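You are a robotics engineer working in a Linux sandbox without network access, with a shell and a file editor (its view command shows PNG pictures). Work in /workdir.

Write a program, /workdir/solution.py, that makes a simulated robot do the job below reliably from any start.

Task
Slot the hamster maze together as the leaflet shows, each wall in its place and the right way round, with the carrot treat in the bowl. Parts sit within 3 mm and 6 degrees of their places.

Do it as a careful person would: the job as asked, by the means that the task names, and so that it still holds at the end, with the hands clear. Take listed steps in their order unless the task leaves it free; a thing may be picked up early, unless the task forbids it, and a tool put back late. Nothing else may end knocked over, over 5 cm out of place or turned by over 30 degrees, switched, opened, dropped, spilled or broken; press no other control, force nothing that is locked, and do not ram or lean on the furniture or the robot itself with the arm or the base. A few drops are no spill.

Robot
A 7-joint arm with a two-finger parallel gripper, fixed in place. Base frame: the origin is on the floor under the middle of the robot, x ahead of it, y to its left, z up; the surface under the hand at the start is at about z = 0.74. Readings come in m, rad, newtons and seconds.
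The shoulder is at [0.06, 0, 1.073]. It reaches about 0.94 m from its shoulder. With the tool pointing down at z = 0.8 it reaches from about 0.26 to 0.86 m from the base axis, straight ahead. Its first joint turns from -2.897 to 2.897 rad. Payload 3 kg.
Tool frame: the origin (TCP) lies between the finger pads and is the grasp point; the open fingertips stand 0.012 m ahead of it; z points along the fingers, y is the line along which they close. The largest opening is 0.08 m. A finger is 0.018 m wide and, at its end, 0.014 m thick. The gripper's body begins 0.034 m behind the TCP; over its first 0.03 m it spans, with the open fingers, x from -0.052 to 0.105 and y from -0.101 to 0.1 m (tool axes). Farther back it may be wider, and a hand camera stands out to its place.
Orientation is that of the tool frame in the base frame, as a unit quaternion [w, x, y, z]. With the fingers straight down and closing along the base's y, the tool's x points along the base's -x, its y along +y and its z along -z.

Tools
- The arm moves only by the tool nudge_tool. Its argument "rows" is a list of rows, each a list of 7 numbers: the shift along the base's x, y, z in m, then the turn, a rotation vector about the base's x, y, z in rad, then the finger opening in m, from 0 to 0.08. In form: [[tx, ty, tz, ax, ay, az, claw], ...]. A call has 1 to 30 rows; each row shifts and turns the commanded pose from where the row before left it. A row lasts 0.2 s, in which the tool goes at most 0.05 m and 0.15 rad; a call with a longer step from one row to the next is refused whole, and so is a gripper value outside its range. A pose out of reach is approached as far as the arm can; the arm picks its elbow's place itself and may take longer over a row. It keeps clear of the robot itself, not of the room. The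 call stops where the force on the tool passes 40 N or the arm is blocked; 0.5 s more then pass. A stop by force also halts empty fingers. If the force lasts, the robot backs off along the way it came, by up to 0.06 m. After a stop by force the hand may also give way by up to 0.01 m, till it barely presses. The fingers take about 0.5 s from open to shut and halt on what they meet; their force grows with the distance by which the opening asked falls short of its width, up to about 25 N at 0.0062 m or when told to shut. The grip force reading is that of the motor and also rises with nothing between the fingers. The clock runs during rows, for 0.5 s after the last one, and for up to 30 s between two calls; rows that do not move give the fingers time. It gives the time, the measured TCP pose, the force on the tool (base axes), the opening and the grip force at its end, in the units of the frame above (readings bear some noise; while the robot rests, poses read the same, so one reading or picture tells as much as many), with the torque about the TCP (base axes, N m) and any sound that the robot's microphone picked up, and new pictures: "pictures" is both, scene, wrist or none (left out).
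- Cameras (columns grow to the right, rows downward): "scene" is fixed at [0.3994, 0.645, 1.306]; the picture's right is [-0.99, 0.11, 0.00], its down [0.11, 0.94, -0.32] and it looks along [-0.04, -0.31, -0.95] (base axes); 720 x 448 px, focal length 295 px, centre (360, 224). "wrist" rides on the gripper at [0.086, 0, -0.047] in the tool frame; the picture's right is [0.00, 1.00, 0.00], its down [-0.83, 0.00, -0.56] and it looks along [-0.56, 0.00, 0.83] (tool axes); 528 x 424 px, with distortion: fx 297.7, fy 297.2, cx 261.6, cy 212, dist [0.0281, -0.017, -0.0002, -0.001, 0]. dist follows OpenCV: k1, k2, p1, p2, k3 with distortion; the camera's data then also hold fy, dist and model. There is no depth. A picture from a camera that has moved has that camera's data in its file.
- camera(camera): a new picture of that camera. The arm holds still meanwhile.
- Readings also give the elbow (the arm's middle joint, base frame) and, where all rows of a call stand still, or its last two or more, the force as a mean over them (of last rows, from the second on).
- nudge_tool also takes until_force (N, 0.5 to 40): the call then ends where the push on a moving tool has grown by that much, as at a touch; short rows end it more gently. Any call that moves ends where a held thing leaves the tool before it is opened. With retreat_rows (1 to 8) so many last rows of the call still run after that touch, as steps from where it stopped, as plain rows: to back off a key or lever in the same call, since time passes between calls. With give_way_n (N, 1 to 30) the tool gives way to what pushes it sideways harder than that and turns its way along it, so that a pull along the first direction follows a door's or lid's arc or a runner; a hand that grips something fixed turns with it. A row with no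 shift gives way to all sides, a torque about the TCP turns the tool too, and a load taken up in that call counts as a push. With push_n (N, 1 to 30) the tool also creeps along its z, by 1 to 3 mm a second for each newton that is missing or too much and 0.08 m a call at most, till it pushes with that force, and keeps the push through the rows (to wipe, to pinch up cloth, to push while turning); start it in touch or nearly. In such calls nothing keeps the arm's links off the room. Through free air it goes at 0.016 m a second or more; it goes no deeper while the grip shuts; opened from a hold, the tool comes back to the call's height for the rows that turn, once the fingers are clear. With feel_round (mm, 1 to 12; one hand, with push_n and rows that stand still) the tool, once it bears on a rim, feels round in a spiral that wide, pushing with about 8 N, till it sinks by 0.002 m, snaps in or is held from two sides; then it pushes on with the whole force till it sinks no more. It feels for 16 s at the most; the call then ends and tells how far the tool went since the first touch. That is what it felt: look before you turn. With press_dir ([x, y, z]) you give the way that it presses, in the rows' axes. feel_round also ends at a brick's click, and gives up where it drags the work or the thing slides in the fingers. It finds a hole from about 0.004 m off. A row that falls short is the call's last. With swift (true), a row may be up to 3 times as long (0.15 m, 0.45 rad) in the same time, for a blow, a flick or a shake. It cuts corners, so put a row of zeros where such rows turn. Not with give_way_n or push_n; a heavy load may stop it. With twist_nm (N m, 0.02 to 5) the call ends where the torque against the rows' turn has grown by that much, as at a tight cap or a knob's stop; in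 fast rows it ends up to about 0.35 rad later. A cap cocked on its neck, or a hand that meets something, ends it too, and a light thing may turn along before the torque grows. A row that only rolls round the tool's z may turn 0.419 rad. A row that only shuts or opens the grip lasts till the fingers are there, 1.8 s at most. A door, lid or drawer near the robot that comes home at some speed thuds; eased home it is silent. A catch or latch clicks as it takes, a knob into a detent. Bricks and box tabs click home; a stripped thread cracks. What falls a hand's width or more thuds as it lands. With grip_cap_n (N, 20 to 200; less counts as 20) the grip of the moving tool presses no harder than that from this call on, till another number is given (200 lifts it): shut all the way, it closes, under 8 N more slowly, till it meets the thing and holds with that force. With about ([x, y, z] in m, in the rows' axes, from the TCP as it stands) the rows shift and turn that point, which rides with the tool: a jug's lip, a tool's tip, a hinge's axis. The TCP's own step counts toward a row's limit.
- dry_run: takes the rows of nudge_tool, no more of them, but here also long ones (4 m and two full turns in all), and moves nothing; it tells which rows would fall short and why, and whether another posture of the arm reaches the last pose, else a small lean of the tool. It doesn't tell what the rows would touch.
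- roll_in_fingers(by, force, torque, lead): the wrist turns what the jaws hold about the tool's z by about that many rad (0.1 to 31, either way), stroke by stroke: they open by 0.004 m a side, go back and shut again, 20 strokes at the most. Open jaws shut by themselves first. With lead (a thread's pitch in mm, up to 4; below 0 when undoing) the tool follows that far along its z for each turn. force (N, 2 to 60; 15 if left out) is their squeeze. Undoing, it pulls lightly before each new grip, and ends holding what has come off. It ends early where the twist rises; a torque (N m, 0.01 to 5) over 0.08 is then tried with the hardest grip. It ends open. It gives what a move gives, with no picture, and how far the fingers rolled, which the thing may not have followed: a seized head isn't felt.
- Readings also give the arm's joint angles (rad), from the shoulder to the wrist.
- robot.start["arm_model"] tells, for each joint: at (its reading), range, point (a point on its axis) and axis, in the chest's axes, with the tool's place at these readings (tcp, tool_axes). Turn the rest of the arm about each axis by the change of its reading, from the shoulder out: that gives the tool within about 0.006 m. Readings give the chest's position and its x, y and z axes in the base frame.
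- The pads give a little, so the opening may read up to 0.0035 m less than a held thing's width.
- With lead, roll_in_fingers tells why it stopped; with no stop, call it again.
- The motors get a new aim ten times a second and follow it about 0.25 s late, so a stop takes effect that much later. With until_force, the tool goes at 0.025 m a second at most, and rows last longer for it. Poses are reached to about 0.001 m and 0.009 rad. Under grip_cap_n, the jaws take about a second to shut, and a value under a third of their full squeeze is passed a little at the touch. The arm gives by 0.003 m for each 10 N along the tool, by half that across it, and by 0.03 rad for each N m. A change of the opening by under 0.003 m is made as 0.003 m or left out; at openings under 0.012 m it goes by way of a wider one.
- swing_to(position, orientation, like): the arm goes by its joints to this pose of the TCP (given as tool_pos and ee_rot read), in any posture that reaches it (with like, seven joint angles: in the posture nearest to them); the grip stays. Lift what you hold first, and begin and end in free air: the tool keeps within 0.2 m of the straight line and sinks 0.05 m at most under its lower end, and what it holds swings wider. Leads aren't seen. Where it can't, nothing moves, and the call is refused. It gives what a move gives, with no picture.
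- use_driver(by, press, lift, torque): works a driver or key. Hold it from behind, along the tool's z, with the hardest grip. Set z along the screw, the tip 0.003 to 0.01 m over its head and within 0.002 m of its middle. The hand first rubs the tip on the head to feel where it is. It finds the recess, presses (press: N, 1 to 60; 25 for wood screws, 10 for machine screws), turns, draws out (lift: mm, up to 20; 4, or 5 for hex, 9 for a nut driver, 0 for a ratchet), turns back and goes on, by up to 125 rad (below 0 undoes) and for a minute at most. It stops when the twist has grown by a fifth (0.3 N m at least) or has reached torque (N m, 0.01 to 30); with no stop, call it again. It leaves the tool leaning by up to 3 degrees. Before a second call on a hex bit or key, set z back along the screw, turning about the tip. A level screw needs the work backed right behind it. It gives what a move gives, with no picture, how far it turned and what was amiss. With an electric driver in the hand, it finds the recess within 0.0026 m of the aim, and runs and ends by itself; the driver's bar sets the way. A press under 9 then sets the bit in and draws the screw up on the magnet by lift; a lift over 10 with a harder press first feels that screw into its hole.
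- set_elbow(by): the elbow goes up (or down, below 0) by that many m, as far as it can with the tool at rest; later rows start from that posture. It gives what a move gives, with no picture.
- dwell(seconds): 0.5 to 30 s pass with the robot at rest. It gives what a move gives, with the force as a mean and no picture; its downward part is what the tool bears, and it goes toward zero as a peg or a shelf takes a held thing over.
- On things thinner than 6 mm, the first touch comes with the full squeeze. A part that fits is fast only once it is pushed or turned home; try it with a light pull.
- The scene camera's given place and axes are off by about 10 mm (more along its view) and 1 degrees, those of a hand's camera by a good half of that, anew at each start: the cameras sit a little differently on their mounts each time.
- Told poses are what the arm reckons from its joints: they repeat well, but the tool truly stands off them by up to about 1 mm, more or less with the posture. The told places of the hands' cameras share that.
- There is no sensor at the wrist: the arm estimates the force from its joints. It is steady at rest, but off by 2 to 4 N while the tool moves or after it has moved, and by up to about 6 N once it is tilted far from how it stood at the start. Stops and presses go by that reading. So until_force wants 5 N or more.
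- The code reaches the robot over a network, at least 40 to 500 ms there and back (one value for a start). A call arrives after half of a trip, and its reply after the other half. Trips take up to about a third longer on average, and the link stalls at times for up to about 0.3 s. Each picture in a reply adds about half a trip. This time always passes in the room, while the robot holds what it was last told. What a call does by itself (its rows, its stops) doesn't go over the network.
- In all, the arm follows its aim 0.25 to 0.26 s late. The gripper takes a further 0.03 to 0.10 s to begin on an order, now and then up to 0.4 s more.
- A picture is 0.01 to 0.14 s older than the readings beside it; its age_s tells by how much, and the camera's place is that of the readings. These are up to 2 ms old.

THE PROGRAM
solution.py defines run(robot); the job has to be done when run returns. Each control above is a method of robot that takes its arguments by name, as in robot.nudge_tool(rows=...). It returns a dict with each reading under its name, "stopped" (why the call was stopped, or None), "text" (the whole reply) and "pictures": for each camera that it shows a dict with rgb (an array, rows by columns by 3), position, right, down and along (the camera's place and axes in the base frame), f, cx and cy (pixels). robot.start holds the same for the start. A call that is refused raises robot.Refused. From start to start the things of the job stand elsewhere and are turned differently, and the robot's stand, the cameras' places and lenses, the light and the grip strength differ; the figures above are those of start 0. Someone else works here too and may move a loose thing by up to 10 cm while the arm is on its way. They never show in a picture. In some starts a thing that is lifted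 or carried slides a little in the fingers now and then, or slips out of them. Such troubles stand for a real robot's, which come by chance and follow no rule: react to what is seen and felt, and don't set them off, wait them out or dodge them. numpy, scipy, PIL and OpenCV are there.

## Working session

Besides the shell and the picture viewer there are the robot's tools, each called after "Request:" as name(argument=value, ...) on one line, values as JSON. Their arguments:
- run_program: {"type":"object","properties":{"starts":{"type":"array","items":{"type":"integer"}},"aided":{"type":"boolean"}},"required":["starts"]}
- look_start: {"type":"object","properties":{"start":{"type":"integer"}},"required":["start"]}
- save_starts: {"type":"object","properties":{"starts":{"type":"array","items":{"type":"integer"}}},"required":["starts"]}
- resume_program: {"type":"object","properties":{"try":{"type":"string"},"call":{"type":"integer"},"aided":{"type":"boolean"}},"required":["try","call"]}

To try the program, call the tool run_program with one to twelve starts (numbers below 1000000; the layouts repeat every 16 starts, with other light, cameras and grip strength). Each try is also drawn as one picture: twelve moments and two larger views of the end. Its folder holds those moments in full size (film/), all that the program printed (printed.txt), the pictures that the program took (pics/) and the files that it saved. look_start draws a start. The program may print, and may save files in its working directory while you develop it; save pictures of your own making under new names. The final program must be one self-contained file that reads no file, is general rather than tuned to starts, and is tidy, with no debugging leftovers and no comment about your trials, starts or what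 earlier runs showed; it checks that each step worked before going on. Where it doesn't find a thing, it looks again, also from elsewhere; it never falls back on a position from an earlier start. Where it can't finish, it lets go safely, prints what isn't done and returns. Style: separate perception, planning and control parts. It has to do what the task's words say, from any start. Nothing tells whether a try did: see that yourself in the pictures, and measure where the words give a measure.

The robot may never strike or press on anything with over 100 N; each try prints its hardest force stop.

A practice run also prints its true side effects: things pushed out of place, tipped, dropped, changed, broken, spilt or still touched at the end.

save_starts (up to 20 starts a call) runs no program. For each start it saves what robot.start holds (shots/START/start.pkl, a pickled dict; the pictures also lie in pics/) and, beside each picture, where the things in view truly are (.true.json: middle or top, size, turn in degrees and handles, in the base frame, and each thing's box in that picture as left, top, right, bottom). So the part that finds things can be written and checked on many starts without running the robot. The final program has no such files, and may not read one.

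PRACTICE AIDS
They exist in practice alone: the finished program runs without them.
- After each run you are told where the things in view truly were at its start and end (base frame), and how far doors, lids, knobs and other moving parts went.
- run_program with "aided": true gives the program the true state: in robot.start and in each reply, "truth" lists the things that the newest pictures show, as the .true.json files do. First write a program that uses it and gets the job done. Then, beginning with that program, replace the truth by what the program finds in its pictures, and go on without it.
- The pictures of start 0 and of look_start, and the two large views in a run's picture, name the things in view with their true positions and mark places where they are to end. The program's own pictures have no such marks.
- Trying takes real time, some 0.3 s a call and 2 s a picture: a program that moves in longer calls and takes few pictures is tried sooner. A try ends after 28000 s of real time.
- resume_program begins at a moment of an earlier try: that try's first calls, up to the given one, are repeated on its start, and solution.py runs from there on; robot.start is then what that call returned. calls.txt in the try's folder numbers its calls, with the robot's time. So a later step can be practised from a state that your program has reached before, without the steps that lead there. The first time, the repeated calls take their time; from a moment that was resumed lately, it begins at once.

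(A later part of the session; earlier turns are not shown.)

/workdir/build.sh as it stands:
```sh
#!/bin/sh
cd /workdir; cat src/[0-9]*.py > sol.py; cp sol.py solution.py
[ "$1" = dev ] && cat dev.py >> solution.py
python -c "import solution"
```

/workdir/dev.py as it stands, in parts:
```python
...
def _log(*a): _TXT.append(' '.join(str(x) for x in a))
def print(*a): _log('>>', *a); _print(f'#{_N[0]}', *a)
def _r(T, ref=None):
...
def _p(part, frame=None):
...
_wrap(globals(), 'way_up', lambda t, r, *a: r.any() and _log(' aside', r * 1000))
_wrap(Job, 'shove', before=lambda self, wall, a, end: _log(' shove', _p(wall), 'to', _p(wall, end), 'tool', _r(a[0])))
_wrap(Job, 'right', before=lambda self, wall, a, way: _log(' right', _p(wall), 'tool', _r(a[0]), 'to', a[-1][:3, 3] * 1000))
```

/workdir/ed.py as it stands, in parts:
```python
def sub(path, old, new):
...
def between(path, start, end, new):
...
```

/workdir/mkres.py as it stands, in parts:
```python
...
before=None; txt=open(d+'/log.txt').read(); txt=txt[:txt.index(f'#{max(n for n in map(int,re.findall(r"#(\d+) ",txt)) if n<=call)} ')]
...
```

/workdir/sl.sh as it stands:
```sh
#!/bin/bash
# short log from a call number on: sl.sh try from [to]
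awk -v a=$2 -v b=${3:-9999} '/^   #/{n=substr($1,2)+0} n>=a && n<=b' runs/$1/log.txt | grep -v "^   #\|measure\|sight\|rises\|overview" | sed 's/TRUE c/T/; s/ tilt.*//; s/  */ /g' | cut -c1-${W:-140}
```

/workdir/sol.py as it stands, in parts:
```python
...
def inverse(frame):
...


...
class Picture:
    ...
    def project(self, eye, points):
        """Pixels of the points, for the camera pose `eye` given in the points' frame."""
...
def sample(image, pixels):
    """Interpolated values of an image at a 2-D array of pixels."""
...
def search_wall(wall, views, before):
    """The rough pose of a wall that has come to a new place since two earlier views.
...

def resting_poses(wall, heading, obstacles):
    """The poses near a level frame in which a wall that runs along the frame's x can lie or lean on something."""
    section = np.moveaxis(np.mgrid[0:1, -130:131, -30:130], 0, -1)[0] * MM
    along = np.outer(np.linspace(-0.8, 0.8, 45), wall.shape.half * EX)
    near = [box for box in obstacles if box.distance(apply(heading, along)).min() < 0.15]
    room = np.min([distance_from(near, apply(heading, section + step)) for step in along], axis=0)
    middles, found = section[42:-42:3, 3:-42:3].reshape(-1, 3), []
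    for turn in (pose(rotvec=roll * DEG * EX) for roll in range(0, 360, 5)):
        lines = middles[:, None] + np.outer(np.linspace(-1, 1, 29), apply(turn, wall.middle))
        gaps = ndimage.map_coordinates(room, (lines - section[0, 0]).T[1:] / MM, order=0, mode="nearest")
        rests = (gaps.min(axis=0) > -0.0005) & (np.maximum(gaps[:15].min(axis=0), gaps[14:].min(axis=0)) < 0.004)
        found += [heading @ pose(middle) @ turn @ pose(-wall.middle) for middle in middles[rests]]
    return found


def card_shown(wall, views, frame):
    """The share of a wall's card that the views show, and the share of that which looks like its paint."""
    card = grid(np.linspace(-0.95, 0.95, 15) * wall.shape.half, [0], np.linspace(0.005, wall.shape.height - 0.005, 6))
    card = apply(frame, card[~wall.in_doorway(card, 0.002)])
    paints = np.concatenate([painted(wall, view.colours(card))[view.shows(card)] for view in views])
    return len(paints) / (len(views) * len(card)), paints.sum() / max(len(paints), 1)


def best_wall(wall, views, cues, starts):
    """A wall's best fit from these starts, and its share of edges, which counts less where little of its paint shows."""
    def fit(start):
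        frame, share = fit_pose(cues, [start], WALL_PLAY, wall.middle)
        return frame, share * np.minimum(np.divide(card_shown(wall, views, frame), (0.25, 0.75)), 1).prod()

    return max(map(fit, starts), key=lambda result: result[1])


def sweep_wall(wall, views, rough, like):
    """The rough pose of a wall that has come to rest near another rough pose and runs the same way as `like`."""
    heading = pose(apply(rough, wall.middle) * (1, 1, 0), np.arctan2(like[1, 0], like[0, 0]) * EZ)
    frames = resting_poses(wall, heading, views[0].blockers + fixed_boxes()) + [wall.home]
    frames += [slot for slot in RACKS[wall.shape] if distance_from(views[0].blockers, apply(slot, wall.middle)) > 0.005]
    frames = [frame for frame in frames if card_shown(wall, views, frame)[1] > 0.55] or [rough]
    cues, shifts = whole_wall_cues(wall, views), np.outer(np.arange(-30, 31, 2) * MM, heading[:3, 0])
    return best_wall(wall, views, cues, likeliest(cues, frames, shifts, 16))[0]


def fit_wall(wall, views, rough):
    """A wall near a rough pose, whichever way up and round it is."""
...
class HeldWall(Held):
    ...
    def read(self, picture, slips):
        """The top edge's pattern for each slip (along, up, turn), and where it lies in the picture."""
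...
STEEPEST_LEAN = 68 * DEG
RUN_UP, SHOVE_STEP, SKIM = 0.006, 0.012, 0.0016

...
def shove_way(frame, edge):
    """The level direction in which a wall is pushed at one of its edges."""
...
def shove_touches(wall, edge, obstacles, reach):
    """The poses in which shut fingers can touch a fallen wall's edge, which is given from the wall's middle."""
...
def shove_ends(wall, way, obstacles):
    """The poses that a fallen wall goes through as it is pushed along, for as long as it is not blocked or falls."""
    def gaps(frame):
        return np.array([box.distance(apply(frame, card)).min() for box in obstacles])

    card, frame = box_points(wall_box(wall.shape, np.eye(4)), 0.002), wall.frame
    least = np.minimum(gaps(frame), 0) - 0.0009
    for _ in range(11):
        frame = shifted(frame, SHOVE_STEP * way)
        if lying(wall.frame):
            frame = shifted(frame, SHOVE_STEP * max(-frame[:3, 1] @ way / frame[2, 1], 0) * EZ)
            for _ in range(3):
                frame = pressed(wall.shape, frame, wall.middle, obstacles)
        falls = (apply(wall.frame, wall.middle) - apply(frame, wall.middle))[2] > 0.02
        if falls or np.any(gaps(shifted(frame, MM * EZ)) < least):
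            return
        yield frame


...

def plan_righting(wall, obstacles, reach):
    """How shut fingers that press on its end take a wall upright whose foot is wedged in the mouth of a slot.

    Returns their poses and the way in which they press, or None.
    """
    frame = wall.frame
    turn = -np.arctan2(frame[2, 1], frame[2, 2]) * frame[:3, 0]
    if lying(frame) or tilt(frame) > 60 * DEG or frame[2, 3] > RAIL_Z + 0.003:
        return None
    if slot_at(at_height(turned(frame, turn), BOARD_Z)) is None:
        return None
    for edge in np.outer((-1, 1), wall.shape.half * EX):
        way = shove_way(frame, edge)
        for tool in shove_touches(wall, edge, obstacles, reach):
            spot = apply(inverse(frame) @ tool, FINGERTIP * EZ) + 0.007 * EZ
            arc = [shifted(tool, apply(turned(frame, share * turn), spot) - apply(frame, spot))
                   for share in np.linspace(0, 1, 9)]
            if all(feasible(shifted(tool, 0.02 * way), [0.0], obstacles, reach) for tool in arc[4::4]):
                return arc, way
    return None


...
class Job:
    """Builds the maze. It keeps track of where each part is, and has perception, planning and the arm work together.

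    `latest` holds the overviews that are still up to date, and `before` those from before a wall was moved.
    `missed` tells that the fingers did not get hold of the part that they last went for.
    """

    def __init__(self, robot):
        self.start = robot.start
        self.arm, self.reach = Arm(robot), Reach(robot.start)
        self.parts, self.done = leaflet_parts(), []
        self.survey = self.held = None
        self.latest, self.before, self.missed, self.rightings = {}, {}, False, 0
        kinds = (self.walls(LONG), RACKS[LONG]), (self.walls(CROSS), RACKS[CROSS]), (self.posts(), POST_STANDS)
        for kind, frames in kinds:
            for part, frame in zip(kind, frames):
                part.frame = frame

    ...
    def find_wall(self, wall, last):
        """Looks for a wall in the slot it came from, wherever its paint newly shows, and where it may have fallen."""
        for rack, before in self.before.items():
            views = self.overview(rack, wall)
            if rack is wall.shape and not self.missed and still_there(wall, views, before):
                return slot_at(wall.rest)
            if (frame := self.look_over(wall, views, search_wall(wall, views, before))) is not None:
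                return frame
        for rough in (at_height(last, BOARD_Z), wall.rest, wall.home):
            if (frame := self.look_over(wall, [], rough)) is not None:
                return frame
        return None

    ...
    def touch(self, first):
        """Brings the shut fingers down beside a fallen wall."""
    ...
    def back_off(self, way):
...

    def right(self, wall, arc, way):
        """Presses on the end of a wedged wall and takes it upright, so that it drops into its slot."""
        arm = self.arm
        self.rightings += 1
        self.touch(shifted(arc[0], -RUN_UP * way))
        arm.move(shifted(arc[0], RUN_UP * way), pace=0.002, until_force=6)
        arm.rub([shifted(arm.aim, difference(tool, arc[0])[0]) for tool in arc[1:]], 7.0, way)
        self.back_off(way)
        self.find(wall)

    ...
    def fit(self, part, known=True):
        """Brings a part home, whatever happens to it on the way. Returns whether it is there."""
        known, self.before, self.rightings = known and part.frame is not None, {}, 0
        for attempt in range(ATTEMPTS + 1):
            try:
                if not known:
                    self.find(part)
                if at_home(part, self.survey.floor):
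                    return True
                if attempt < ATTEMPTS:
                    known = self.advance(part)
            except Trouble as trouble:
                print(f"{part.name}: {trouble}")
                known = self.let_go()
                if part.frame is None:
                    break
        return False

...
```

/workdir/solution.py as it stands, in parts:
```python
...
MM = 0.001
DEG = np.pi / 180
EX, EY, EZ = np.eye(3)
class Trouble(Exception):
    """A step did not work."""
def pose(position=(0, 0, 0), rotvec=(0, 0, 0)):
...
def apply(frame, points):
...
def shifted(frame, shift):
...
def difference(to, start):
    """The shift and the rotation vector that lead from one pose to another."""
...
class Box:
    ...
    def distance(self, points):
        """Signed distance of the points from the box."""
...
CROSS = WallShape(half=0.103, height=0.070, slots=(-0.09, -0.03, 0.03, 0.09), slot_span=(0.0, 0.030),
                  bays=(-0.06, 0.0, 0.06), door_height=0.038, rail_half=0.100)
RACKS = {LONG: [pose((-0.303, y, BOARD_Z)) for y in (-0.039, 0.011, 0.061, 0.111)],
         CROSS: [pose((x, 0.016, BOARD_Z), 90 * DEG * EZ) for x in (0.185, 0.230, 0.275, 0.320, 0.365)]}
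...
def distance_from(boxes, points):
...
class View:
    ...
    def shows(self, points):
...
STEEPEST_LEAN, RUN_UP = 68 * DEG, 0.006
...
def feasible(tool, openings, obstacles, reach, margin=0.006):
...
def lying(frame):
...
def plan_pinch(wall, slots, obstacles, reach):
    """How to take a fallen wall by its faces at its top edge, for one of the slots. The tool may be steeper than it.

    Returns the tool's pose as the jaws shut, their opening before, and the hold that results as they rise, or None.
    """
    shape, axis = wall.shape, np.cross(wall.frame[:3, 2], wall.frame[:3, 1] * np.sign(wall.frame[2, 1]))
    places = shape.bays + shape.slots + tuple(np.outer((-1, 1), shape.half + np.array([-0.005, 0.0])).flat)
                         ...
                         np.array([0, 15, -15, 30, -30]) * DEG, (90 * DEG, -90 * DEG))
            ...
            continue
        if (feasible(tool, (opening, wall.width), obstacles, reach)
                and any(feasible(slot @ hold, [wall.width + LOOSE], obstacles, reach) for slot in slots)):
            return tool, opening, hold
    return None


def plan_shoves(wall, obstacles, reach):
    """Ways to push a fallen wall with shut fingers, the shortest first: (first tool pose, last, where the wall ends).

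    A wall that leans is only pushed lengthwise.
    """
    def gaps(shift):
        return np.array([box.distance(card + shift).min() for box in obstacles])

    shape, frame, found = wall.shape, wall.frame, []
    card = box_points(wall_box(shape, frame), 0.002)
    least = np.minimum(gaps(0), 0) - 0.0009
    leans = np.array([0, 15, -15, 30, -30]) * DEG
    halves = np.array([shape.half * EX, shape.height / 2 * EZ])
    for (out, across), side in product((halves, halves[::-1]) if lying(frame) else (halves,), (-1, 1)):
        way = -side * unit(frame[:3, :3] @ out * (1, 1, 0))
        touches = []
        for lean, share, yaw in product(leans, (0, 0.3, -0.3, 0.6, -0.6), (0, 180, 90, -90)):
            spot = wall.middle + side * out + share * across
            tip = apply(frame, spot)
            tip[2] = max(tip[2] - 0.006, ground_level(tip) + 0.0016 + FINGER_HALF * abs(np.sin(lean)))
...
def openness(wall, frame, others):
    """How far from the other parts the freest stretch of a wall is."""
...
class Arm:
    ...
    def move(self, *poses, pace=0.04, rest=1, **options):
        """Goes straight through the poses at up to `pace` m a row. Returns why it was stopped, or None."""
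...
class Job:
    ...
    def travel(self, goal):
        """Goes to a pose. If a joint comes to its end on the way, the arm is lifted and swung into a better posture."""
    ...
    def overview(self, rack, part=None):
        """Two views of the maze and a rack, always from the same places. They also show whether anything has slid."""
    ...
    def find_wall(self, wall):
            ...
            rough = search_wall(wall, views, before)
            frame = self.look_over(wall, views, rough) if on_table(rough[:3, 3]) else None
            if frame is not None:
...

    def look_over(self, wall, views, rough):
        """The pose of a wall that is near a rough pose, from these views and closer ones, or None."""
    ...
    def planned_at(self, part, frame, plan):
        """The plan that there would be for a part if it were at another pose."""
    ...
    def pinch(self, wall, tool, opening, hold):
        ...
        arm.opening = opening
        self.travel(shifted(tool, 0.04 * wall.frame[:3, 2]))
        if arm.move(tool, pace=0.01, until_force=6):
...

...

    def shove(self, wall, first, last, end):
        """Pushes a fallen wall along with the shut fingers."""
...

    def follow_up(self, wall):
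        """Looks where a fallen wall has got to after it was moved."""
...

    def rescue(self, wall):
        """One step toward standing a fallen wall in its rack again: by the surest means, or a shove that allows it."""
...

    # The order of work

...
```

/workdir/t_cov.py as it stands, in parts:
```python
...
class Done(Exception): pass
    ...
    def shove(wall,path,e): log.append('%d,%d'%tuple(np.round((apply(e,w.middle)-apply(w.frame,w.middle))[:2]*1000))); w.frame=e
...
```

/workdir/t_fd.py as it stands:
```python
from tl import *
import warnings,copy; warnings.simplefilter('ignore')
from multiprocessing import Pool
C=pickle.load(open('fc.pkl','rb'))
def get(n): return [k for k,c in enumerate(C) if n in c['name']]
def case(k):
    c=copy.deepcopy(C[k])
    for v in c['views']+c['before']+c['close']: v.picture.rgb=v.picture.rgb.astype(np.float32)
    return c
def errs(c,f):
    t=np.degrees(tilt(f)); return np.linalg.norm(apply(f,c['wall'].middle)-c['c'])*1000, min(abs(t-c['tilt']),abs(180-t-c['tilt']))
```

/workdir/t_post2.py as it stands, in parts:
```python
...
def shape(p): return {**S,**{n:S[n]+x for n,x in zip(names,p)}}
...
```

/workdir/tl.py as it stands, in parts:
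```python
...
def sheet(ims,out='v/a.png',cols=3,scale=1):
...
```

View /workdir/v/a.png

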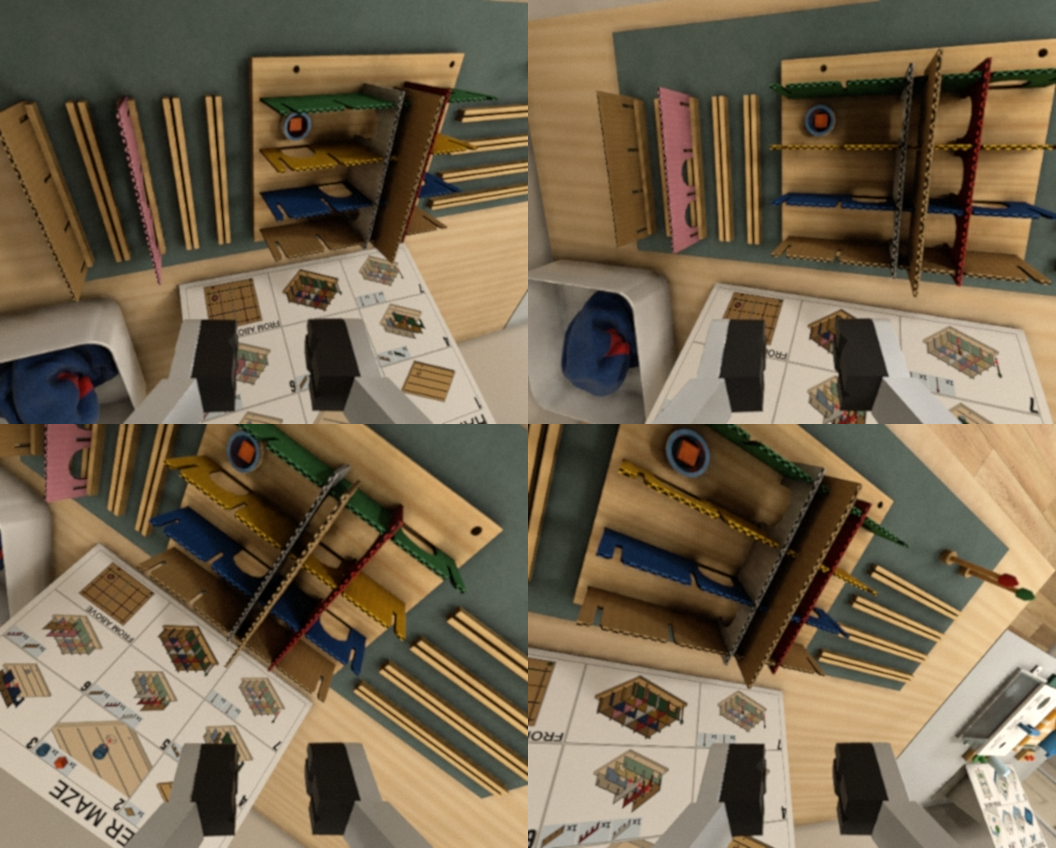

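```bash
cd /workdir && python - <<'E'
from ed import *
between(P,'def resting_poses(','def card_shown','''def resting_poses(wall, heading, obstacles):
    """The poses near a level frame in which a wall along the frame's x can lie, lean, or stand in or astride things."""
    section = np.moveaxis(np.mgrid[0:1, -130:131, -30:150], 0, -1)[0] * MM
    along = np.outer(np.linspace(-0.8, 0.8, 45), wall.shape.half * EX)
    near = [box for box in obstacles if box.distance(apply(heading, along)).min() < 0.15]
    room = np.min([distance_from(near, apply(heading, section + step)) for step in along], axis=0)
    middles, found = section[42:-42:3, 3:-42:3].reshape(-1, 3), []
    for roll in range(0, 360, 5):
        turn = pose(rotvec=roll * DEG * EX)
        lines = middles[:, None] + np.outer(np.linspace(-1, 1, 29), apply(turn, wall.middle))
        gaps = ndimage.map_coordinates(room, (lines - section[0, 0]).T[1:] / MM, order=0, mode="nearest")
        lower, upper = gaps[:15].min(axis=0), gaps[14 if roll else 16:].min(axis=0)
        rests = (lower < 0.004) & (upper > -0.0005) & (roll == 0 or (upper < 0.004) & (lower > -0.0005))
        found += [heading @ pose(middle) @ turn @ pose(-wall.middle) for middle in middles[rests]]
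    return found


''')
sub(P,'''    frames += [slot for slot in RACKS[wall.shape] if distance_from(views[0].blockers, apply(slot, wall.middle)) > 0.005]
''','')
sub(P,'''    """A wall's best fit from these starts, and its share of edges, which counts less where little of its paint shows."""''','''    """A wall's best fit from these starts, and its share of edges, which counts less if little of its paint shows."""''')
sub(L,"RUN_UP, SHOVE_STEP, SKIM = 0.006, 0.012, 0.0016","APPROACH, RUN_UP, SHOVE_STEP, SKIM = 0.038, 0.006, 0.004, 0.0016")
sub(L,'''        if (feasible(tool, (opening, wall.width), obstacles, reach)
''','''        if (feasible(tool, (opening, wall.width), obstacles, reach)
                and feasible(shifted(tool, APPROACH * wall.frame[:3, 2]), [opening], obstacles, reach)
''')
sub(L,"    for _ in range(11):\n        frame = shifted(frame, SHOVE_STEP * way)","    for _ in range(33):\n        frame = shifted(frame, SHOVE_STEP * way)")
between(L,'def plan_shoves(','def plan_righting','''def plan_shoves(wall, obstacles, reach):
    """Ways to push a fallen wall with shut fingers, the shortest first: (length, way, tool pose, where it ends).

    A wall that leans is only pushed lengthwise.
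    """
    found, halves = [], [wall.shape.half * EX] + ([wall.middle] if lying(wall.frame) else [])
    for edge in (side * half for half in halves for side in (-1, 1)):
        way, shoves = shove_way(wall.frame, edge), []
        tools = list(shove_touches(wall, edge, obstacles, reach))
        for steps, end in enumerate(shove_ends(wall, way, obstacles), 1):
            tools = [tool for tool in tools if feasible(shifted(tool, steps * SHOVE_STEP * way), [0], obstacles, reach)]
            if not tools:
                break
            shoves.append((steps * SHOVE_STEP, way, tools[0], end))
        found += shoves[:1:-3]
    return sorted(found, key=lambda shove: shove[0])


''')
sub(J,"self.travel(shifted(tool, 0.04 * wall.frame[:3, 2]))","self.travel(shifted(tool, APPROACH * wall.frame[:3, 2]))")
between(J,'    def shove(self','    def right(self','''    def shove(self, wall, length, way, tool, end):
        """Pushes a fallen wall along with the shut fingers."""
        arm, last = self.arm, shifted(tool, length * way)
        self.touch(shifted(tool, -RUN_UP * way))
        arm.move(last, pace=0.003, until_force=6)
        wall.frame = shifted(end, difference(arm.aim, last)[0] * (1, 1, 0))
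        self.back_off(way)
        self.follow_up(wall)

''')
sub(J,"        self.rightings += 1\n","")
between(J,'    def rescue(self','    # The order of work','''    def remedies(self, wall):
        """Steps toward standing a fallen wall in its rack again: the surest means first, or a shove that allows it."""
        obstacles, others = self.obstacles(wall), self.others(wall)
        if planned := plan_righting(wall, obstacles, self.reach):
            yield self.right, planned
        shoves = plan_shoves(wall, obstacles, self.reach)
        for plan, act in ((self.plan_pinch, self.pinch),
                          (partial(self.plan_lifting, holds_of=edge_holds), self.lay_on_trestle),
                          (partial(self.plan_lifting, holds_of=slit_holds), self.lay_on_trestle)):
            if planned := plan(wall):
                yield act, planned
            if planned := next((shove for shove in shoves if self.planned_at(wall, shove[-1], plan)), None):
                yield self.shove, planned
        at_present = openness(wall, wall.frame, others)
        shoves = [shove for shove in shoves if shove[0] < 0.04 and openness(wall, shove[-1], others) > at_present + MM]
        if shoves:
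            yield self.shove, max(shoves, key=lambda shove: openness(wall, shove[-1], others))

    def rescue(self, wall):
        """Takes one step with a fallen wall. What has been tried twice at the same place is passed over."""
        if CROSS not in self.before:
            self.before[CROSS] = self.overview(CROSS, wall)
        self.latest, middle = {}, apply(wall.frame, wall.middle)
        tries = sum(np.linalg.norm(place - middle) < 0.005 for place in self.tried)
        remedies = list(islice(self.remedies(wall), tries // 2 + 1))
        if not remedies:
            raise Trouble(f"the {wall.name} can't be reached")
        self.tried.append(middle)
        act, planned = remedies[tries // 2 % len(remedies)]
        act(wall, *planned)

''')
sub(J,"self.latest, self.before, self.missed, self.rightings = {}, {}, False, 0","self.latest, self.before, self.missed, self.tried = {}, {}, False, []")
sub(J,"known, self.before, self.rightings = known and part.frame is not None, {}, 0","known, self.before, self.tried = known and part.frame is not None, {}, []")
sub(J,'''    `missed` tells that the fingers did not get hold of the part that they last went for.
''','''    `missed` tells that the fingers did not get hold of the part that they last went for, and `tried` lists the places
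    at which they have worked on a fallen wall.
''')
sub(J,"self.look_over(wall, [], rough)","self.look_over(wall, views, rough)")
sub('dev.py',"""before=lambda self, wall, a, end: _log(' shove', _p(wall), 'to', _p(wall, end), 'tool', _r(a[0])))""","""before=lambda self, wall, n, way, a, end: _log(' shove', round(n * 1000), _p(wall), 'to', _p(wall, end), 'tool', _r(a)))""")
E
./build.sh; cp old/solution_plain_052.py solution.py; python lint.py 120; cat mkres.py d_one.py; cat t_cov.py
```

```text
unused run
local likeliest {'row'}
local measure {'view'}
long []
"""mkres.py TRY CALL [extra.py]: dev build that resumes from a logged state."""
import sys,pickle,base64,glob,os
os.system('./build.sh dev')
d=glob.glob(f'runs/{sys.argv[1]}')[0]; call=int(sys.argv[2]); L=pickle.load(open(d+'/log.pkl','rb'))
st=L['state'][call]
import numpy as np
import re
before=None; txt=open(d+'/log.txt').read(); txt=txt[:txt.index(f'#{max(n for n in map(int,re.findall(r"#(\d+) ",txt)) if n<=call)} ')]
if 'wall' in txt[txt.rindex('== '):].split('\n')[0] and ' take' in txt[txt.rindex('== '):]:
    ks=[int(k) for k in re.findall(r'overview pics (\d+) (\d+)',txt[:txt.rindex(' take')])[-1]]
    n=int(re.search(r'#(\d+) ',txt[txt.rindex(' take'):]).group(1))
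    before=dict(logs=[L['log'][k] for k in ks],frames=L['state'][n-1]['frames']); print('before',ks)
if int(os.path.basename(d)[:3])<=57:
    for F in [st['frames']]+([before['frames']] if before else []): F[9],F[10]=F[10],F[9]
blob=base64.b64encode(pickle.dumps(dict(before=before,call=call,survey={**L['survey'],'board':st.get('board',L['survey']['board']),'floor':np.eye(4) if st.get('floor') is None else st['floor']},frames=st['frames'],start=L['start']))).decode()
s=open('solution.py').read()+f"\n_RESUME = {blob!r}\n"
for f in sys.argv[3:]: s+=open(f).read()
open('solution.py','w').write(s); print(os.path.basename(d),[int(x[2]) for x in st['frames']])

COUNT = 1
def _one(self):
    for part in [p for p in self.parts if p not in self.done][:COUNT]:
        if not self.fit(part, part.frame is not None and KNOWN): break
        self.done.append(part)
Job.build = _one
KNOWN = True
from t_rs4 import *
import glob,os
def layouts():
    if os.path.exists('lay.pkl'): return pickle.load(open('lay.pkl','rb'))
    L={}
    for d in sorted(glob.glob('runs/05[34]_*'))+sorted(glob.glob('runs/046_*')):
        n=int(d.split('start')[1])%16
        if n not in L: x=pickle.load(open(d+'/log.pkl','rb')); L[n]=(x['start'],x['survey']['board'])
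    pickle.dump(L,open('lay.pkl','wb')); return L
LAY=layouts(); SLOT={2:0,3:2,4:1,5:3,6:0,7:3,8:1,9:2,10:4}
class SV: floor=np.eye(4)
def make(lay,k):
    job=Job.__new__(Job); job.parts=leaflet_parts(); job.survey=SV; job.reach=Reach(LAY[lay][0]); job.reach.board=LAY[lay][1]
    for i,p in enumerate(job.parts):
        p.frame=p.home if i<k else RACKS[p.shape][SLOT[i]] if i in SLOT else POST_STANDS[12-i]
    return job,job.parts[k]
def topple(job,w,side,off,along=0):
    ob=job.obstacles(w); card=box_points(wall_box(w.shape,np.eye(4)),.002); card=card[card[:,2]>.012]
    foot=w.frame@pose((along*MM,-side*off*MM,0)); foot=at_height(foot,-.002 if abs(off)<9 else BOARD_Z+.001)
    for a in np.arange(0,130,.5):
        f=foot@pose(rotvec=side*a*DEG*EX)
        if distance_from(ob,apply(f,card)).min()<0: break
    if lying(f):
        for _ in range(8): f=pressed(w.shape,f,w.middle,ob)
    w.frame=f
class Done(Exception): pass
def chain(job,w):
    log=[]
    def end(name):
        def f(*a): log.append(name if name!='lift' else 'lift%d/%d'%(a[3]*1000,np.degrees(np.arccos(min(1,abs(a[2][1,2]))))));raise Done
        return f
    def shove(wall,path,e): log.append('%d,%d'%tuple(np.round((apply(e,w.middle)-apply(w.frame,w.middle))[:2]*1000))); w.frame=e
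    job.pinch,job.lay_on_trestle,job.right,job.shove=end('pinch'),end('lift'),end('right'),shove; job.before={CROSS:1}
    try:
        for _ in range(4): job.rescue(w)
        log.append('LOOP')
    except Done: pass
    except Trouble: log.append('NONE')
    return '>'.join(log)
def one(a):
    lay,k,side,off=a; job,w=make(lay,k); topple(job,w,side,off); c=apply(w.frame,w.middle)*1000; t=np.degrees(tilt(w.frame)); t0=time.time()
    return a,f"{w.name[:-5]:12}{k:2} {side:2} {off:3} c{c[0]:.0f},{c[1]:.0f} t{t:.0f}",chain(job,w),time.time()-t0
if __name__=='__main__':
    if len(sys.argv)==1:
        for n in sorted(LAY): r=make(n,2)[0].reach; print(n,np.round(apply(inverse(r.board)@r.chest,r.points[0])*1000),round(np.degrees(np.arctan2(r.board[1,0],r.board[0,0]))))
        sys.exit()
    from multiprocessing import Pool
    lays,ks,offs=(eval('['+s+']') for s in sys.argv[1:4])
    R=Pool(2).map(one,[(l,k,s,o) for k in ks for s in (-1,1) for o in offs for l in lays],1)
    for i in range(0,len(R),len(lays)): print(R[i][1],'|',' | '.join(r[2] for r in R[i:i+len(lays)]),' %.0fs'%max(r[3] for r in R[i:i+len(lays)]))
```

```bash
cd /workdir && mv fc.pkl fc_55_59.pkl && python t_fc.py 060 | cut -c1-900 && (OMP_NUM_THREADS=1 python t_fj.py "060_14 brown" > fj3.txt 2>&1 &) ; python mkres.py 060_start11 617 d_one.py
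```

```text
43 13
060_0 blue long 2 t38; 060_0 red cross 4 t77; 060_0 brown cross 2 t90; 060_10 blue long 2 t64; 060_10 yellow long 2 t90; 060_10 brown cross 4 t15; 060_11 blue long 2 t31; 060_11 green long 2 t90; 060_11 white cross 2 t49; 060_11 red cross 2 t40; 060_11 brown cross 2 t34; 060_11 brown cross 2 t111; 060_12 blue long 2 t32; 060_12 brown long 2 t37; 060_12 brown cross 8 t2; 060_12 brown cross 8 t1; 060_14 brown cross 16 t0; 060_2 brown long 4 t33; 060_2 green long 2 t90; 060_2 yellow long 4 t0; 060_2 red cross 4 t0; 060_2 brown cross 0 t40; 060_4 blue long 2 t0; 060_4 yellow long 2 t107; 060_4 red cross 2 t40; 060_4 brown cross 0 t90; 060_7 blue long 2 t1; 060_7 brown long 2 t0; 060_7 yellow long 2 t0; 060_9 white cross 2 t34
before [185, 186]
060_start11 [1, 1, 1, 1, 1, 1, 1, 1, 1, 1, 0, 0, 0]
```

Request:
resume_program(try="060_start11", call=617, aided=true)

```text
start 11: the program ran to its end; ended at 2386 s after 285 calls; force stops 0; side effects: none; picture: runs/061_start11/film.png
truly, at the start (base frame, m): green long wall middle [0.317, 0.566, 0.79], turned -45.0 degrees; yellow long wall middle [0.388, 0.637, 0.79], turned -45.0 degrees; blue long wall middle [0.282, 0.531, 0.79], turned -45.0 degrees; brown long wall middle [0.353, 0.602, 0.79], turned -45.0 degrees; brown cross wall middle [0.698, 0.193, 0.784], turned -45.0 degrees; red cross wall middle [0.762, 0.129, 0.784], turned -45.0 degrees; white cross wall middle [0.666, 0.225, 0.784], turned -45.0 degrees; pink cross wall middle [0.73, 0.161, 0.784], turned -45.0 degrees; brown cross wall middle [0.793, 0.098, 0.784], turned -45.0 degrees; green marker post middle [0.192, 0.522, 0.809], turned -45.0 degrees; red marker post middle [0.235, 0.479, 0.809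], turned -45.0 degrees; treat bowl middle [0.256, 0.433, 0.762], turned -34.0 degrees; carrot treat middle [0.477, 0.153, 0.756], turned -30.0 degrees
truly, at the end (base frame, m): green long wall middle [0.467, 0.289, 0.794], turned -45.0 degrees; yellow long wall middle [0.51, 0.331, 0.794], turned -45.0 degrees; blue long wall middle [0.552, 0.373, 0.794], turned -45.0 degrees; brown long wall middle [0.595, 0.416, 0.794], turned -45.0 degrees; brown cross wall middle [0.447, 0.437, 0.8], turned -45.0 degrees; red cross wall middle [0.489, 0.395, 0.8], turned -45.0 degrees; white cross wall middle [0.531, 0.353, 0.8], turned -45.0 degrees; pink cross wall middle [0.573, 0.31, 0.8], turned -45.0 degrees; brown cross wall middle [0.857, 0.101, 0.749], turned 135.0 degrees; green marker post middle [0.192, 0.522, 0.809], turned -45.0 degrees; red marker post middle [0.234, 0.48, 0.809], turned -45.0 degrees; treat bowl middle [0.552, 0.245, 0.766], turned -140.0 degrees; carrot treat middle [0.553, 0.246, 0.765], turned -46.0 degrees; blue t-shirt middle [1.074, 0.244, 0.775], its own corners (two of the hem, then the upper outer ends) [[1.024, 0.184, 0.745], [1.069, 0.242, 0.745], [1.182, 0.209, 0.745], [0.983, 0.259, 0.745]], the middle of its top edge [1.152, 0.287, 0.749], 20% lying open; laundry basket middle [1.082, 0.233, 0.78], turned -45.0 degrees; maze floor middle [0.523, 0.344, 0.757], turned -45.0 degrees
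#665 brown cross wall: the brown cross wall is not in the fingers
#681 brown cross wall: the brown cross wall is not in the fingers
#715 brown cross wall: the brown cross wall is not in the fingers
#731 brown cross wall: the brown cross wall is not in the fingers
#787 brown cross wall: the brown cross wall is not in the fingers
#802 brown cross wall: the brown cross wall is not in the fingers
#827 brown cross wall: the brown cross wall is not in the fingers
#850 brown cross wall: the brown cross wall is not in the fingers
#865 brown cross wall: the brown cross wall is not in the fingers
#902 Not in place: brown cross wall, red post, green post.
calls [285] pics 93 real 1741
```

```bash
cd /workdir && cat fj3.txt; grep -v "in slot\|search\|overview" runs/061_start11/log.txt | sed 's/q3.*w[-0-9.,]*//; s/  */ /g' | cut -c1-170 | head -24; echo ...; W=170 ./sl.sh 061_start11 640 | grep -v "in slot\|search\|locate" | head -40
```

```text
060_14 brown cross t0   18 37/31 -> 50/89:0.46 (0.93 0.74) -> 10/82:0.30 (0.67 0.70) up-0.1 156s
1 []
[]
== brown cross wall (call 617)
 #618 nudge t1268 at[215.5 -68. 300.4] off[-0.6 -0. -0.2] [ 0.1 -0. 0.3] F[ 1.8 -1.2 -0.9] gap 19.9 
 #619 set_e t1270 at[215.8 -67.9 300.5] off[-0.4 0.1 -0.1] [ 0.1 -0. 0.3] F[ 1.3 -0.7 -1. ] gap 19.9 1
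 #621 nudge t1273 at[ 41.5 38.2 308.3] off[ 0. 0.1 -0.3] [-0.1 -0.1 0.1] F[ 0.9 0.2 -0.1] gap 19.9 
 shove 32 c[401.6 15.1 -10.3] yaw 89.9 roll 110.3 pitch -0.1 to c[369.6 15.1 -0. ] yaw 89.9 roll 90.0 pitch 0.0 tool [443.1 15.1 -11.4] [ 0.1 180. 0. ]
 #623 nudge t1308 at[449.5 15. 28.5] off[ 0.4 -0. -0.1] [0.2 0. 0.1] F[ 0.3 -1. 0.1] gap 0.0 
 #624 nudge t1310 at[449.1 14.6 -11.8] off[ 0. -0.5 -0.4] [0.2 0. 0.1] F[ 0.6 0. -0.6] gap 0.0 
 #625 nudge t1314 at[413.6 14.3 -10.8] off[ 2.5 -0.8 0.6] [ 0.2 -0.2 -0. ] F[ 1. 0.6 -0.7] gap 0.0 TOUCH
 #626 nudge t1316 at[417.1 14.5 29.3] off[-0.5 0.3 0.1] [ 0. -0. 0.] F[ 0.2 -0.5 -1.6] gap 0.0 
 #627 nudge t1320 at[216.1 -68.4 300.1] off[-0.1 -0.4 -0.5] [-0. -0.1 -0.2] F[ 0.6 -1.3 -2. ] gap 0.0 
 #629 nudge t1322 at[ 41.5 38.1 308.1] off[-0. 0. -0.5] [ 0. 0.1 -0.2] F[-0.3 -0.8 0.3] gap 0.0 
 #631 nudge t1326 at[327.7 -53.1 177.5] off[ 0.2 -0.4 -1. ] [-0. 0.1 0.2] F[ 0.6 -0. 0.5] gap 0.0 
 #633 nudge t1329 at[382. -58.7 177.6] off[ 0.2 -0.4 -0.9] [ 0. 0.2 -0.2] F[ 1.3 -0.4 -0.1] gap 0.0 
 locate pic5 0.82 c[387.1 15.5 -6.8] yaw 89.9 roll 116.9 pitch -0.1
 shove 16 c[387.1 15.5 -6.8] yaw 89.9 roll 116.9 pitch -0.1 to c[371.1 15.5 -0. ] yaw 89.9 roll 90.0 pitch 0.0 tool [433. 15.4 -11.4] [ 127.2 -127.3 -0. ]
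 #635 nudge t1362 at[439.1 14.3 27.2] off[ 0.1 -1.1 -1.4] [0.1 0.1 0.1] F[ 1. -0.4 -0.9] gap 0.0 
 #636 nudge t1363 at[438.5 16.2 29.1] off[-0.4 0.8 0.5] [0. 0. 0.1] F[ 1.1 -1.4 -1. ] gap 0.0 
 #637 nudge t1366 at[438.7 15.7 -10.8] off[-0.2 0.3 0.6] [0. 0. 0.1] F[ 0.9 -0.8 0.5] gap 0.0 
 #638 nudge t1368 at[422. 15.2 -7.6] off[ 5. -0.2 3.8] [ 0.2 -0.1 0. ] F[ 0.4 0.6 -0.5] gap 0.0 TOUCH
 #639 nudge t1370 at[426.3 15.5 31.4] off[ 0.3 0.3 -1. ] [ 0. -0. -0.] F[-0.1 -0.1 -0.7] gap 0.0 
 #640 nudge t1373 at[215.6 -67.2 300.3] off[-0.6 0.8 -0.3] [-0.2 -0.1 0.1] F[ 0.8 -0.1 -1.1] gap 0.0 
 #642 nudge t1376 at[ 41. 39.2 307.8] off[-0.5 1.1 -0.8] [ 0. 0.2 -0.1] F[-0.1 1.1 0.4] gap 0.0 
 #644 nudge t1380 at[331. -50.8 177.6] off[-0.6 0.9 -0.9] [-0.2 0.2 -0. ] F[-1.1 -0.6 -1.7] gap 0.0 
 #646 nudge t1383 at[374.2 -67.2 177.4] off[-1.3 1. -1.1] [ 0. -0. 0.] F[ 1.5 -0.1 -0.6] gap 0.0 
...
 shove 16 c[387. 14.7 -6.9] yaw 89.9 roll 117.0 pitch -0.1 to c[371. 14.7 -0. ] yaw 89.9 roll 90.0 pitch -0.0 tool [432.9 14.7 -11.4] [ 127.3 -127.3 0. ]
 trestle [404.9 -15.2 12.8] [-107.3 109.7 37.9] hold[-29.5 15. 50. ] width 40
>> brown cross wall: the brown cross wall is not in the fingers
 found pic19 c[365. -20. 19.] yaw 90.0 roll 0.0 pitch -0.0 T[399.8 12.4 -10.1] yaw 180
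 take c[365. -20. 19.] yaw 90.0 roll 0.0 pitch -0.0 hold [ 0. 0. 50.] lean -0 T[399.8 12.4 -10.1] yaw 180
>> brown cross wall: the brown cross wall is not in the fingers
 found pic25 c[399.6 13.7 -10.1] yaw 89.9 roll 110.9 pitch -0.1 T[399.8 12.4 -10.1] yaw 180
 shove 28 c[399.6 13.7 -10.1] yaw 89.9 roll 110.9 pitch -0.1 to c[371.6 13.7 -0. ] yaw 89.9 roll 90.0 pitch 0.0 tool [440.9 13.7 -11.4] [ 0.1 180. 0. ]
 trestle [404.9 -15.7 12.8] [-107.3 109.7 37.8] hold[ 29.5 -15. 50. ] width 40
>> brown cross wall: the brown cross wall is not in the fingers
 found pic35 c[365. 4.7 19. ] yaw 90.0 roll 0.0 pitch -0.0 T[397. 13.8 -10.1] yaw 180
 take c[365. 4.7 19. ] yaw 90.0 roll 0.0 pitch -0.0 hold [ 0. 0. 50.] lean -0 T[397. 13.8 -10.1] yaw 180
>> brown cross wall: the brown cross wall is not in the fingers
 found pic39 c[396.4 14.6 -9.4] yaw 90.0 roll 112.0 pitch -0.1 T[397. 13.8 -10.1] yaw 180
 shove 28 c[396.4 14.6 -9.4] yaw 90.0 roll 112.0 pitch -0.1 to c[368.4 14.6 -0. ] yaw 90.0 roll 90.0 pitch 0.0 tool [444.6 42.4 -9.5] [-119.3 119.3 15.7]
 shove 12 c[387.2 13.2 -6.9] yaw 89.9 roll 116.9 pitch -0.1 to c[387.2 25.2 -7.4] yaw 89.9 roll 117.2 pitch -0.0 tool [ 390.2 -104.8 -1.1] [180. -0.1 0. ]
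 shove 72 c[392.4 25. -8.2] yaw -90.1 roll -113.7 pitch 0.0 to c[464.4 24.9 -23. ] yaw -90.1 roll -90.0 pitch 0.0 tool [344.9 25.1 11.8] [ 127.1 -127.4 -0. ]
 trestle [423.4 -2.7 0.6] [-111.7 111.8 28.2] hold[-27.7 14.8 50. ] width 40
>> brown cross wall: the brown cross wall is not in the fingers
 found pic57 c[365. 28.6 19. ] yaw 90.0 roll 0.0 pitch -0.0 T[413.3 25.9 -16. ] yaw 180
 take c[365. 28.6 19. ] yaw 90.0 roll 0.0 pitch -0.0 hold [ 0. 0. 50.] lean -0 T[413.3 25.9 -16. ] yaw 180
>> brown cross wall: the brown cross wall is not in the fingers
 found pic65 c[412.7 26.7 -16.2] yaw 90.1 roll 100.2 pitch -0.2 T[413.3 25.9 -16. ] yaw 180
 trestle [428.1 -1. 0.7] [-111.8 111.6 28.1] hold[-27.7 14.8 50. ] width 40
>> brown cross wall: the brown cross wall is not in the fingers
 found pic74 c[415. 27.9 -16.6] yaw 90.3 roll 99.8 pitch -0.2 T[415.4 26.6 -17. ] yaw 180
 trestle [430.4 0.3 0.7] [-112. 111.4 28.1] hold[-27.7 14.8 50. ] width 40
>> brown cross wall: the brown cross wall is not in the fingers
 found pic80 c[365. 34.4 19. ] yaw 90.0 roll 0.0 pitch -0.0 T[418.2 28. -17. ] yaw 180
 take c[365. 34.4 19. ] yaw 90.0 roll 0.0 pitch -0.0 hold [ 0. 0. 50.] lean -0 T[418.2 28. -17. ] yaw 180
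>> brown cross wall: the brown cross wall is not in the fingers
 found pic84 c[418.1 29. -16.9] yaw -89.4 roll -99.1 pitch 0.3 T[418.2 28. -17. ] yaw 180
 shove 36 c[418.1 29. -16.9] yaw -89.4 roll -99.1 pitch 0.3 to c[417.8 65. -17.3] yaw -89.4 roll -99.7 pitch 0.0 tool [420.5 -89. -11.3] [180. 0.9 0. ]
 shove 12 c[421.1 64.3 -17.3] yaw -90.0 roll -98.9 pitch 0.1 to c[409.1 64.3 -16.1] yaw -90.0 roll -101.7 pitch -0.0 tool [457.4 64.3 -8.5] [-173.9 -0. -46.6]
>> Not in place: brown cross wall, red post, green post.
```

```bash
cd /workdir && grep -B3 "^>> brown cross wall: the brown cross wall is not" runs/061_start11/log.txt | grep -v "^--" | sed 's/q3.*w[-0-9.,]*//; s/  */ /g' | cut -c1-130 | head -24; grep -h -A8 "^ trestle" runs/0[3-6]*/log.txt | grep -v "^--" | python -c "
import sys,re
L=sys.stdin.read().split('\n')
for i,l in enumerate(L):
    if l.startswith(' trestle') and 'width' in l:
        g=[re.search(r'gap ([\d.]+)',x).group(1) for x in L[i+1:i+9] if 'gap' in x]
        print(re.search(r'hold\[.*?\] width \d+( tilt \d+)?',l).group(0).replace('  ',' '),g[-4:],'FAIL' if any('>>' in x for x in L[i+1:i+9]) else '')
" | sort | uniq | head -50
```

```text
 #663 nudge t1472 at[404.4 -15.5 21.1] off[ 0. -0.2 -0.8] [-0.1 -0.2 0.3] F[ 1.1 -1.6 -1.2] gap 51.9 
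 #664 nudge t1476 at[404.8 -15.9 13. ] off[ 0.4 -0.6 5.1] [-0.1 -0.2 0.3] F[ 0.6 -1.4 -0.7] gap 52.0 TOUCH
 #665 nudge t1476 at[404.7 -15.9 13. ] off[-0.1 -0.1 -0. ] [-0.1 0.1 -0. ] F[ 0.2 -1.1 -1.7] gap 0.0 
>> brown cross wall: the brown cross wall is not in the fingers
 #679 nudge t1503 at[364.6 -20.5 75.1] off[-0.4 -0.5 -0.9] [-0.1 -0. -0.3] F[ 0.5 0.2 -1.2] gap 24.0 
 #680 nudge t1506 at[364.4 -20.5 33.2] off[-0.6 -0.4 -0.8] [-0.1 -0. -0.3] F[ 0.1 -0.4 -0.3] gap 24.0 
 #681 nudge t1507 at[364.5 -20.5 33.2] off[-0.5 -0.5 -0.8] [-0.1 -0. -0.3] F[ 0.1 -0.1 -0.2] gap 0.0 
>> brown cross wall: the brown cross wall is not in the fingers
 #713 nudge t1658 at[404.8 -16. 21.2] off[ 0.3 -0.3 0.6] [ 0.1 -0.2 0.2] F[ 0.1 -0.6 -1.5] gap 51.9 
 #714 nudge t1661 at[404.9 -16.6 13.2] off[ 0.5 -0.8 6.6] [ 0.2 -0.1 0.2] F[-0.1 -2.1 1.2] gap 51.9 TOUCH
 #715 nudge t1662 at[404.7 -16.5 13. ] off[-0.2 0.1 -0.2] [0. 0. 0.] F[ 1. -0.8 -2. ] gap 0.0 
>> brown cross wall: the brown cross wall is not in the fingers
 #729 nudge t1688 at[364.6 5.3 74.7] off[-0.4 0.7 -1.3] [-0.1 -0.4 -0.2] F[ 0.1 -0.5 -0.8] gap 24.0 
 #730 nudge t1690 at[364.2 5.5 32.9] off[-0.8 0.8 -1.1] [-0.2 -0.2 -0. ] F[ 0. -0.4 -0.7] gap 24.0 
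 #731 nudge t1691 at[364.2 5.5 32.9] off[-0.8 0.8 -1.1] [-0.2 -0.2 -0. ] F[-0.2 -0.4 -0.7] gap 0.0 
>> brown cross wall: the brown cross wall is not in the fingers
 #785 nudge t1918 at[423.1 -2.9 8.7] off[0.9 0.1 0. ] [-0.4 -0. 0.3] F[ 0.5 -1.1 -1.2] gap 51.7 
 #786 nudge t1920 at[424.1 -3.1 0.6] off[ 1.9 -0. 5.9] [-0.5 0.1 0.3] F[ 0.2 -0.9 -1.3] gap 51.7 TOUCH
 #787 nudge t1922 at[423.3 -3.1 0.3] off[-0.8 -0.1 -0.3] [ 0.6 -0.1 0.1] F[ 0.1 -0.8 -1.5] gap 0.0 
>> brown cross wall: the brown cross wall is not in the fingers
 #800 nudge t1947 at[364.3 28. 75. ] off[-0.7 -0.6 -1. ] [ 0.4 0. -0. ] F[-0.3 0.6 -0.7] gap 24.0 
 #801 nudge t1949 at[363.9 27.8 33.6] off[-1.1 -0.7 -0.4] [ 0.4 0. -0. ] F[ 0.5 0.2 -0.1] gap 24.0 
 #802 nudge t1950 at[363.9 27.8 33.6] off[-1.1 -0.7 -0.4] [ 0.5 -0. -0. ] F[ 0.5 0.1 -0.1] gap 0.0 
>> brown cross wall: the brown cross wall is not in the fingers
hold[ -0. -12. 35.] width 70 tilt 0 ['68.9', '68.9', '68.9', '68.9'] 
hold[ -0.5 -15.  21. ] width 42 tilt 35 ['45.4', '45.4', '45.4', '45.4'] 
hold[ 0.5 -15.  21. ] width 42 tilt 35 ['45.4', '45.4', '45.4', '45.4'] 
hold[ 0.5 15. 21. ] width 42 tilt 35 ['45.4', '45.4', '45.4', '45.4'] 
hold[ 0.5 15. 21. ] width 42 tilt 35 ['45.5', '45.5', '45.5', '45.5'] 
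hold[ 0.5 15. 21. ] width 42 tilt 35 ['45.6', '45.6', '45.6', '45.6'] 
hold[ 29.5 -15.  50. ] width 40 tilt 35 ['51.9', '0.0', '19.9', '19.9'] FAIL
hold[ 91.5 -12.  8. ] width 23 tilt 0 ['21.7', '21.7', '21.7', '21.7'] 
hold[ 96. -12. 35.] width 70 tilt 0 ['69.0', '69.0', '69.0', '69.0'] 
hold[ 96. -12. 35.] width 70 tilt 0 ['69.4', '69.4', '69.4', '69.4'] 
hold[ 97.7 -11.9 35. ] width 70 tilt 8 ['69.3', '69.3', '69.3', '69.3'] 
hold[-0. 12. 35.] width 70 tilt 0 ['68.9', '68.9', '68.9', '68.9'] 
hold[-100.5  -8.1  15. ] width 11 tilt 22 ['0.0', '20.0', '20.0', '20.0'] FAIL
hold[-121.5  12.   4. ] width 23 tilt 0 ['21.7', '21.7', '21.7', '21.7'] 
hold[-121.5  12.   4. ] width 23 tilt 0 ['21.8', '21.8', '21.8', '21.8'] 
hold[-121.5  12.   4. ] width 23 tilt 0 ['22.2', '22.2', '22.2', '22.2'] 
hold[-121.5 -12.   4. ] width 23 tilt 0 ['21.7', '21.7', '21.7', '21.7'] 
hold[-121.5 -12.   4. ] width 23 tilt 0 ['22.1', '22.1', '22.1', '21.8'] 
hold[-121.5 -12.   4. ] width 23 tilt 0 ['34.9', '34.9', '21.8', '21.8'] 
hold[-121.5 -12.   4. ] width 23 tilt 0 ['34.9', '34.9', '34.9', '0.0'] FAIL
hold[-121.5 -12.  20. ] width 23 tilt 0 ['22.1', '22.1', '22.1', '22.1'] 
hold[-121.5 -12.  20. ] width 23 tilt 0 ['22.4', '22.4', '22.4', '22.4'] 
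hold[-24. -12. 35.] width 70 tilt 0 ['69.3', '69.3', '69.3', '69.3'] 
hold[-24. -12. 35.] width 70 tilt 0 ['69.4', '19.9', '0.0', '12.9'] FAIL
hold[-24. -12. 35.] width 70 tilt 0 ['69.4', '69.4', '69.4', '69.4'] 
hold[-27.7 14.8 50. ] width 40 tilt 28 ['0.0', '19.9', '19.9', '19.9'] FAIL
hold[-29.5 15.  50. ] width 40 tilt 35 ['0.0', '19.9', '19.9', '19.9'] FAIL
hold[-91.5 -12.  4. ] width 23 tilt 0 ['21.9', '21.9', '21.9', '21.9'] 
hold[-96. 12. 35.] width 70 tilt 0 ['69.0', '69.0', '69.0', '69.0'] 
hold[-96. 12. 35.] width 70 tilt 0 ['69.4', '69.4', '69.4', '69.4'] 
hold[-99.7 -9.2 15. ] width 11 tilt 18 ['9.7', '9.7', '9.7', '9.7'] 
hold[100.5  8.1 18. ] width 11 tilt 22 ['9.7', '9.7', '9.7', '9.7'] 
hold[121.5 -11.9 10.3] width 23 tilt 8 ['22.1', '22.1', '22.1', '22.1'] 
hold[121.5 12.  20. ] width 23 tilt 0 ['0.0', '19.8', '19.8', '19.8'] FAIL
hold[99.7 9.2 15. ] width 11 tilt 18 ['23.0', '0.0', '20.2', '20.2'] FAIL
```

```bash
cd /workdir && cat > t_h3.py <<'E'
from t_fd import *
ims=[]
for n in ('060_0 brown cross','060_11 green long','060_2 green long'):
    c=case(get(n)[0]); w=c['wall']; V=c['views']+c['close']
    f,s=fit_wall(w,V[:4],search_wall(w,c['views'],c['before'])); print(n,s,errs(c,f))
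    for v in V[2:4]:
        xs=np.arange(-.135,.135,.00025); zs=np.arange(.085,-.003,-.00025)
        p=np.stack(np.meshgrid(xs,[np.sign(apply(inverse(f),v.eye[:3,3])[1])*.002],zs,indexing='ij'),-1)[:,0].transpose(1,0,2)
        im=sample(v.picture.rgb,v.picture.project(v.eye,apply(f,p)))*1.5
        for z in (range(25,45,5) if w.shape is CROSS else range(35,55,5)): im[int((.085-z*MM)/.00025),::8]=(255,0,255)
        ims.append(im)
sheet(ims[::2]+ims[1:2],cols=1)
E
python t_h3.py
```

```text
060_0 brown cross 0.7428100585407187 (np.float64(0.9829507750826083), np.float64(0.3117140906023934))
060_11 green long 0.8587797334069154 (np.float64(0.7602545804490296), np.float64(0.6381675349411609))
060_2 green long 0.8217855551215699 (np.float64(0.6803077928327604), np.float64(0.8296912253914712))
```

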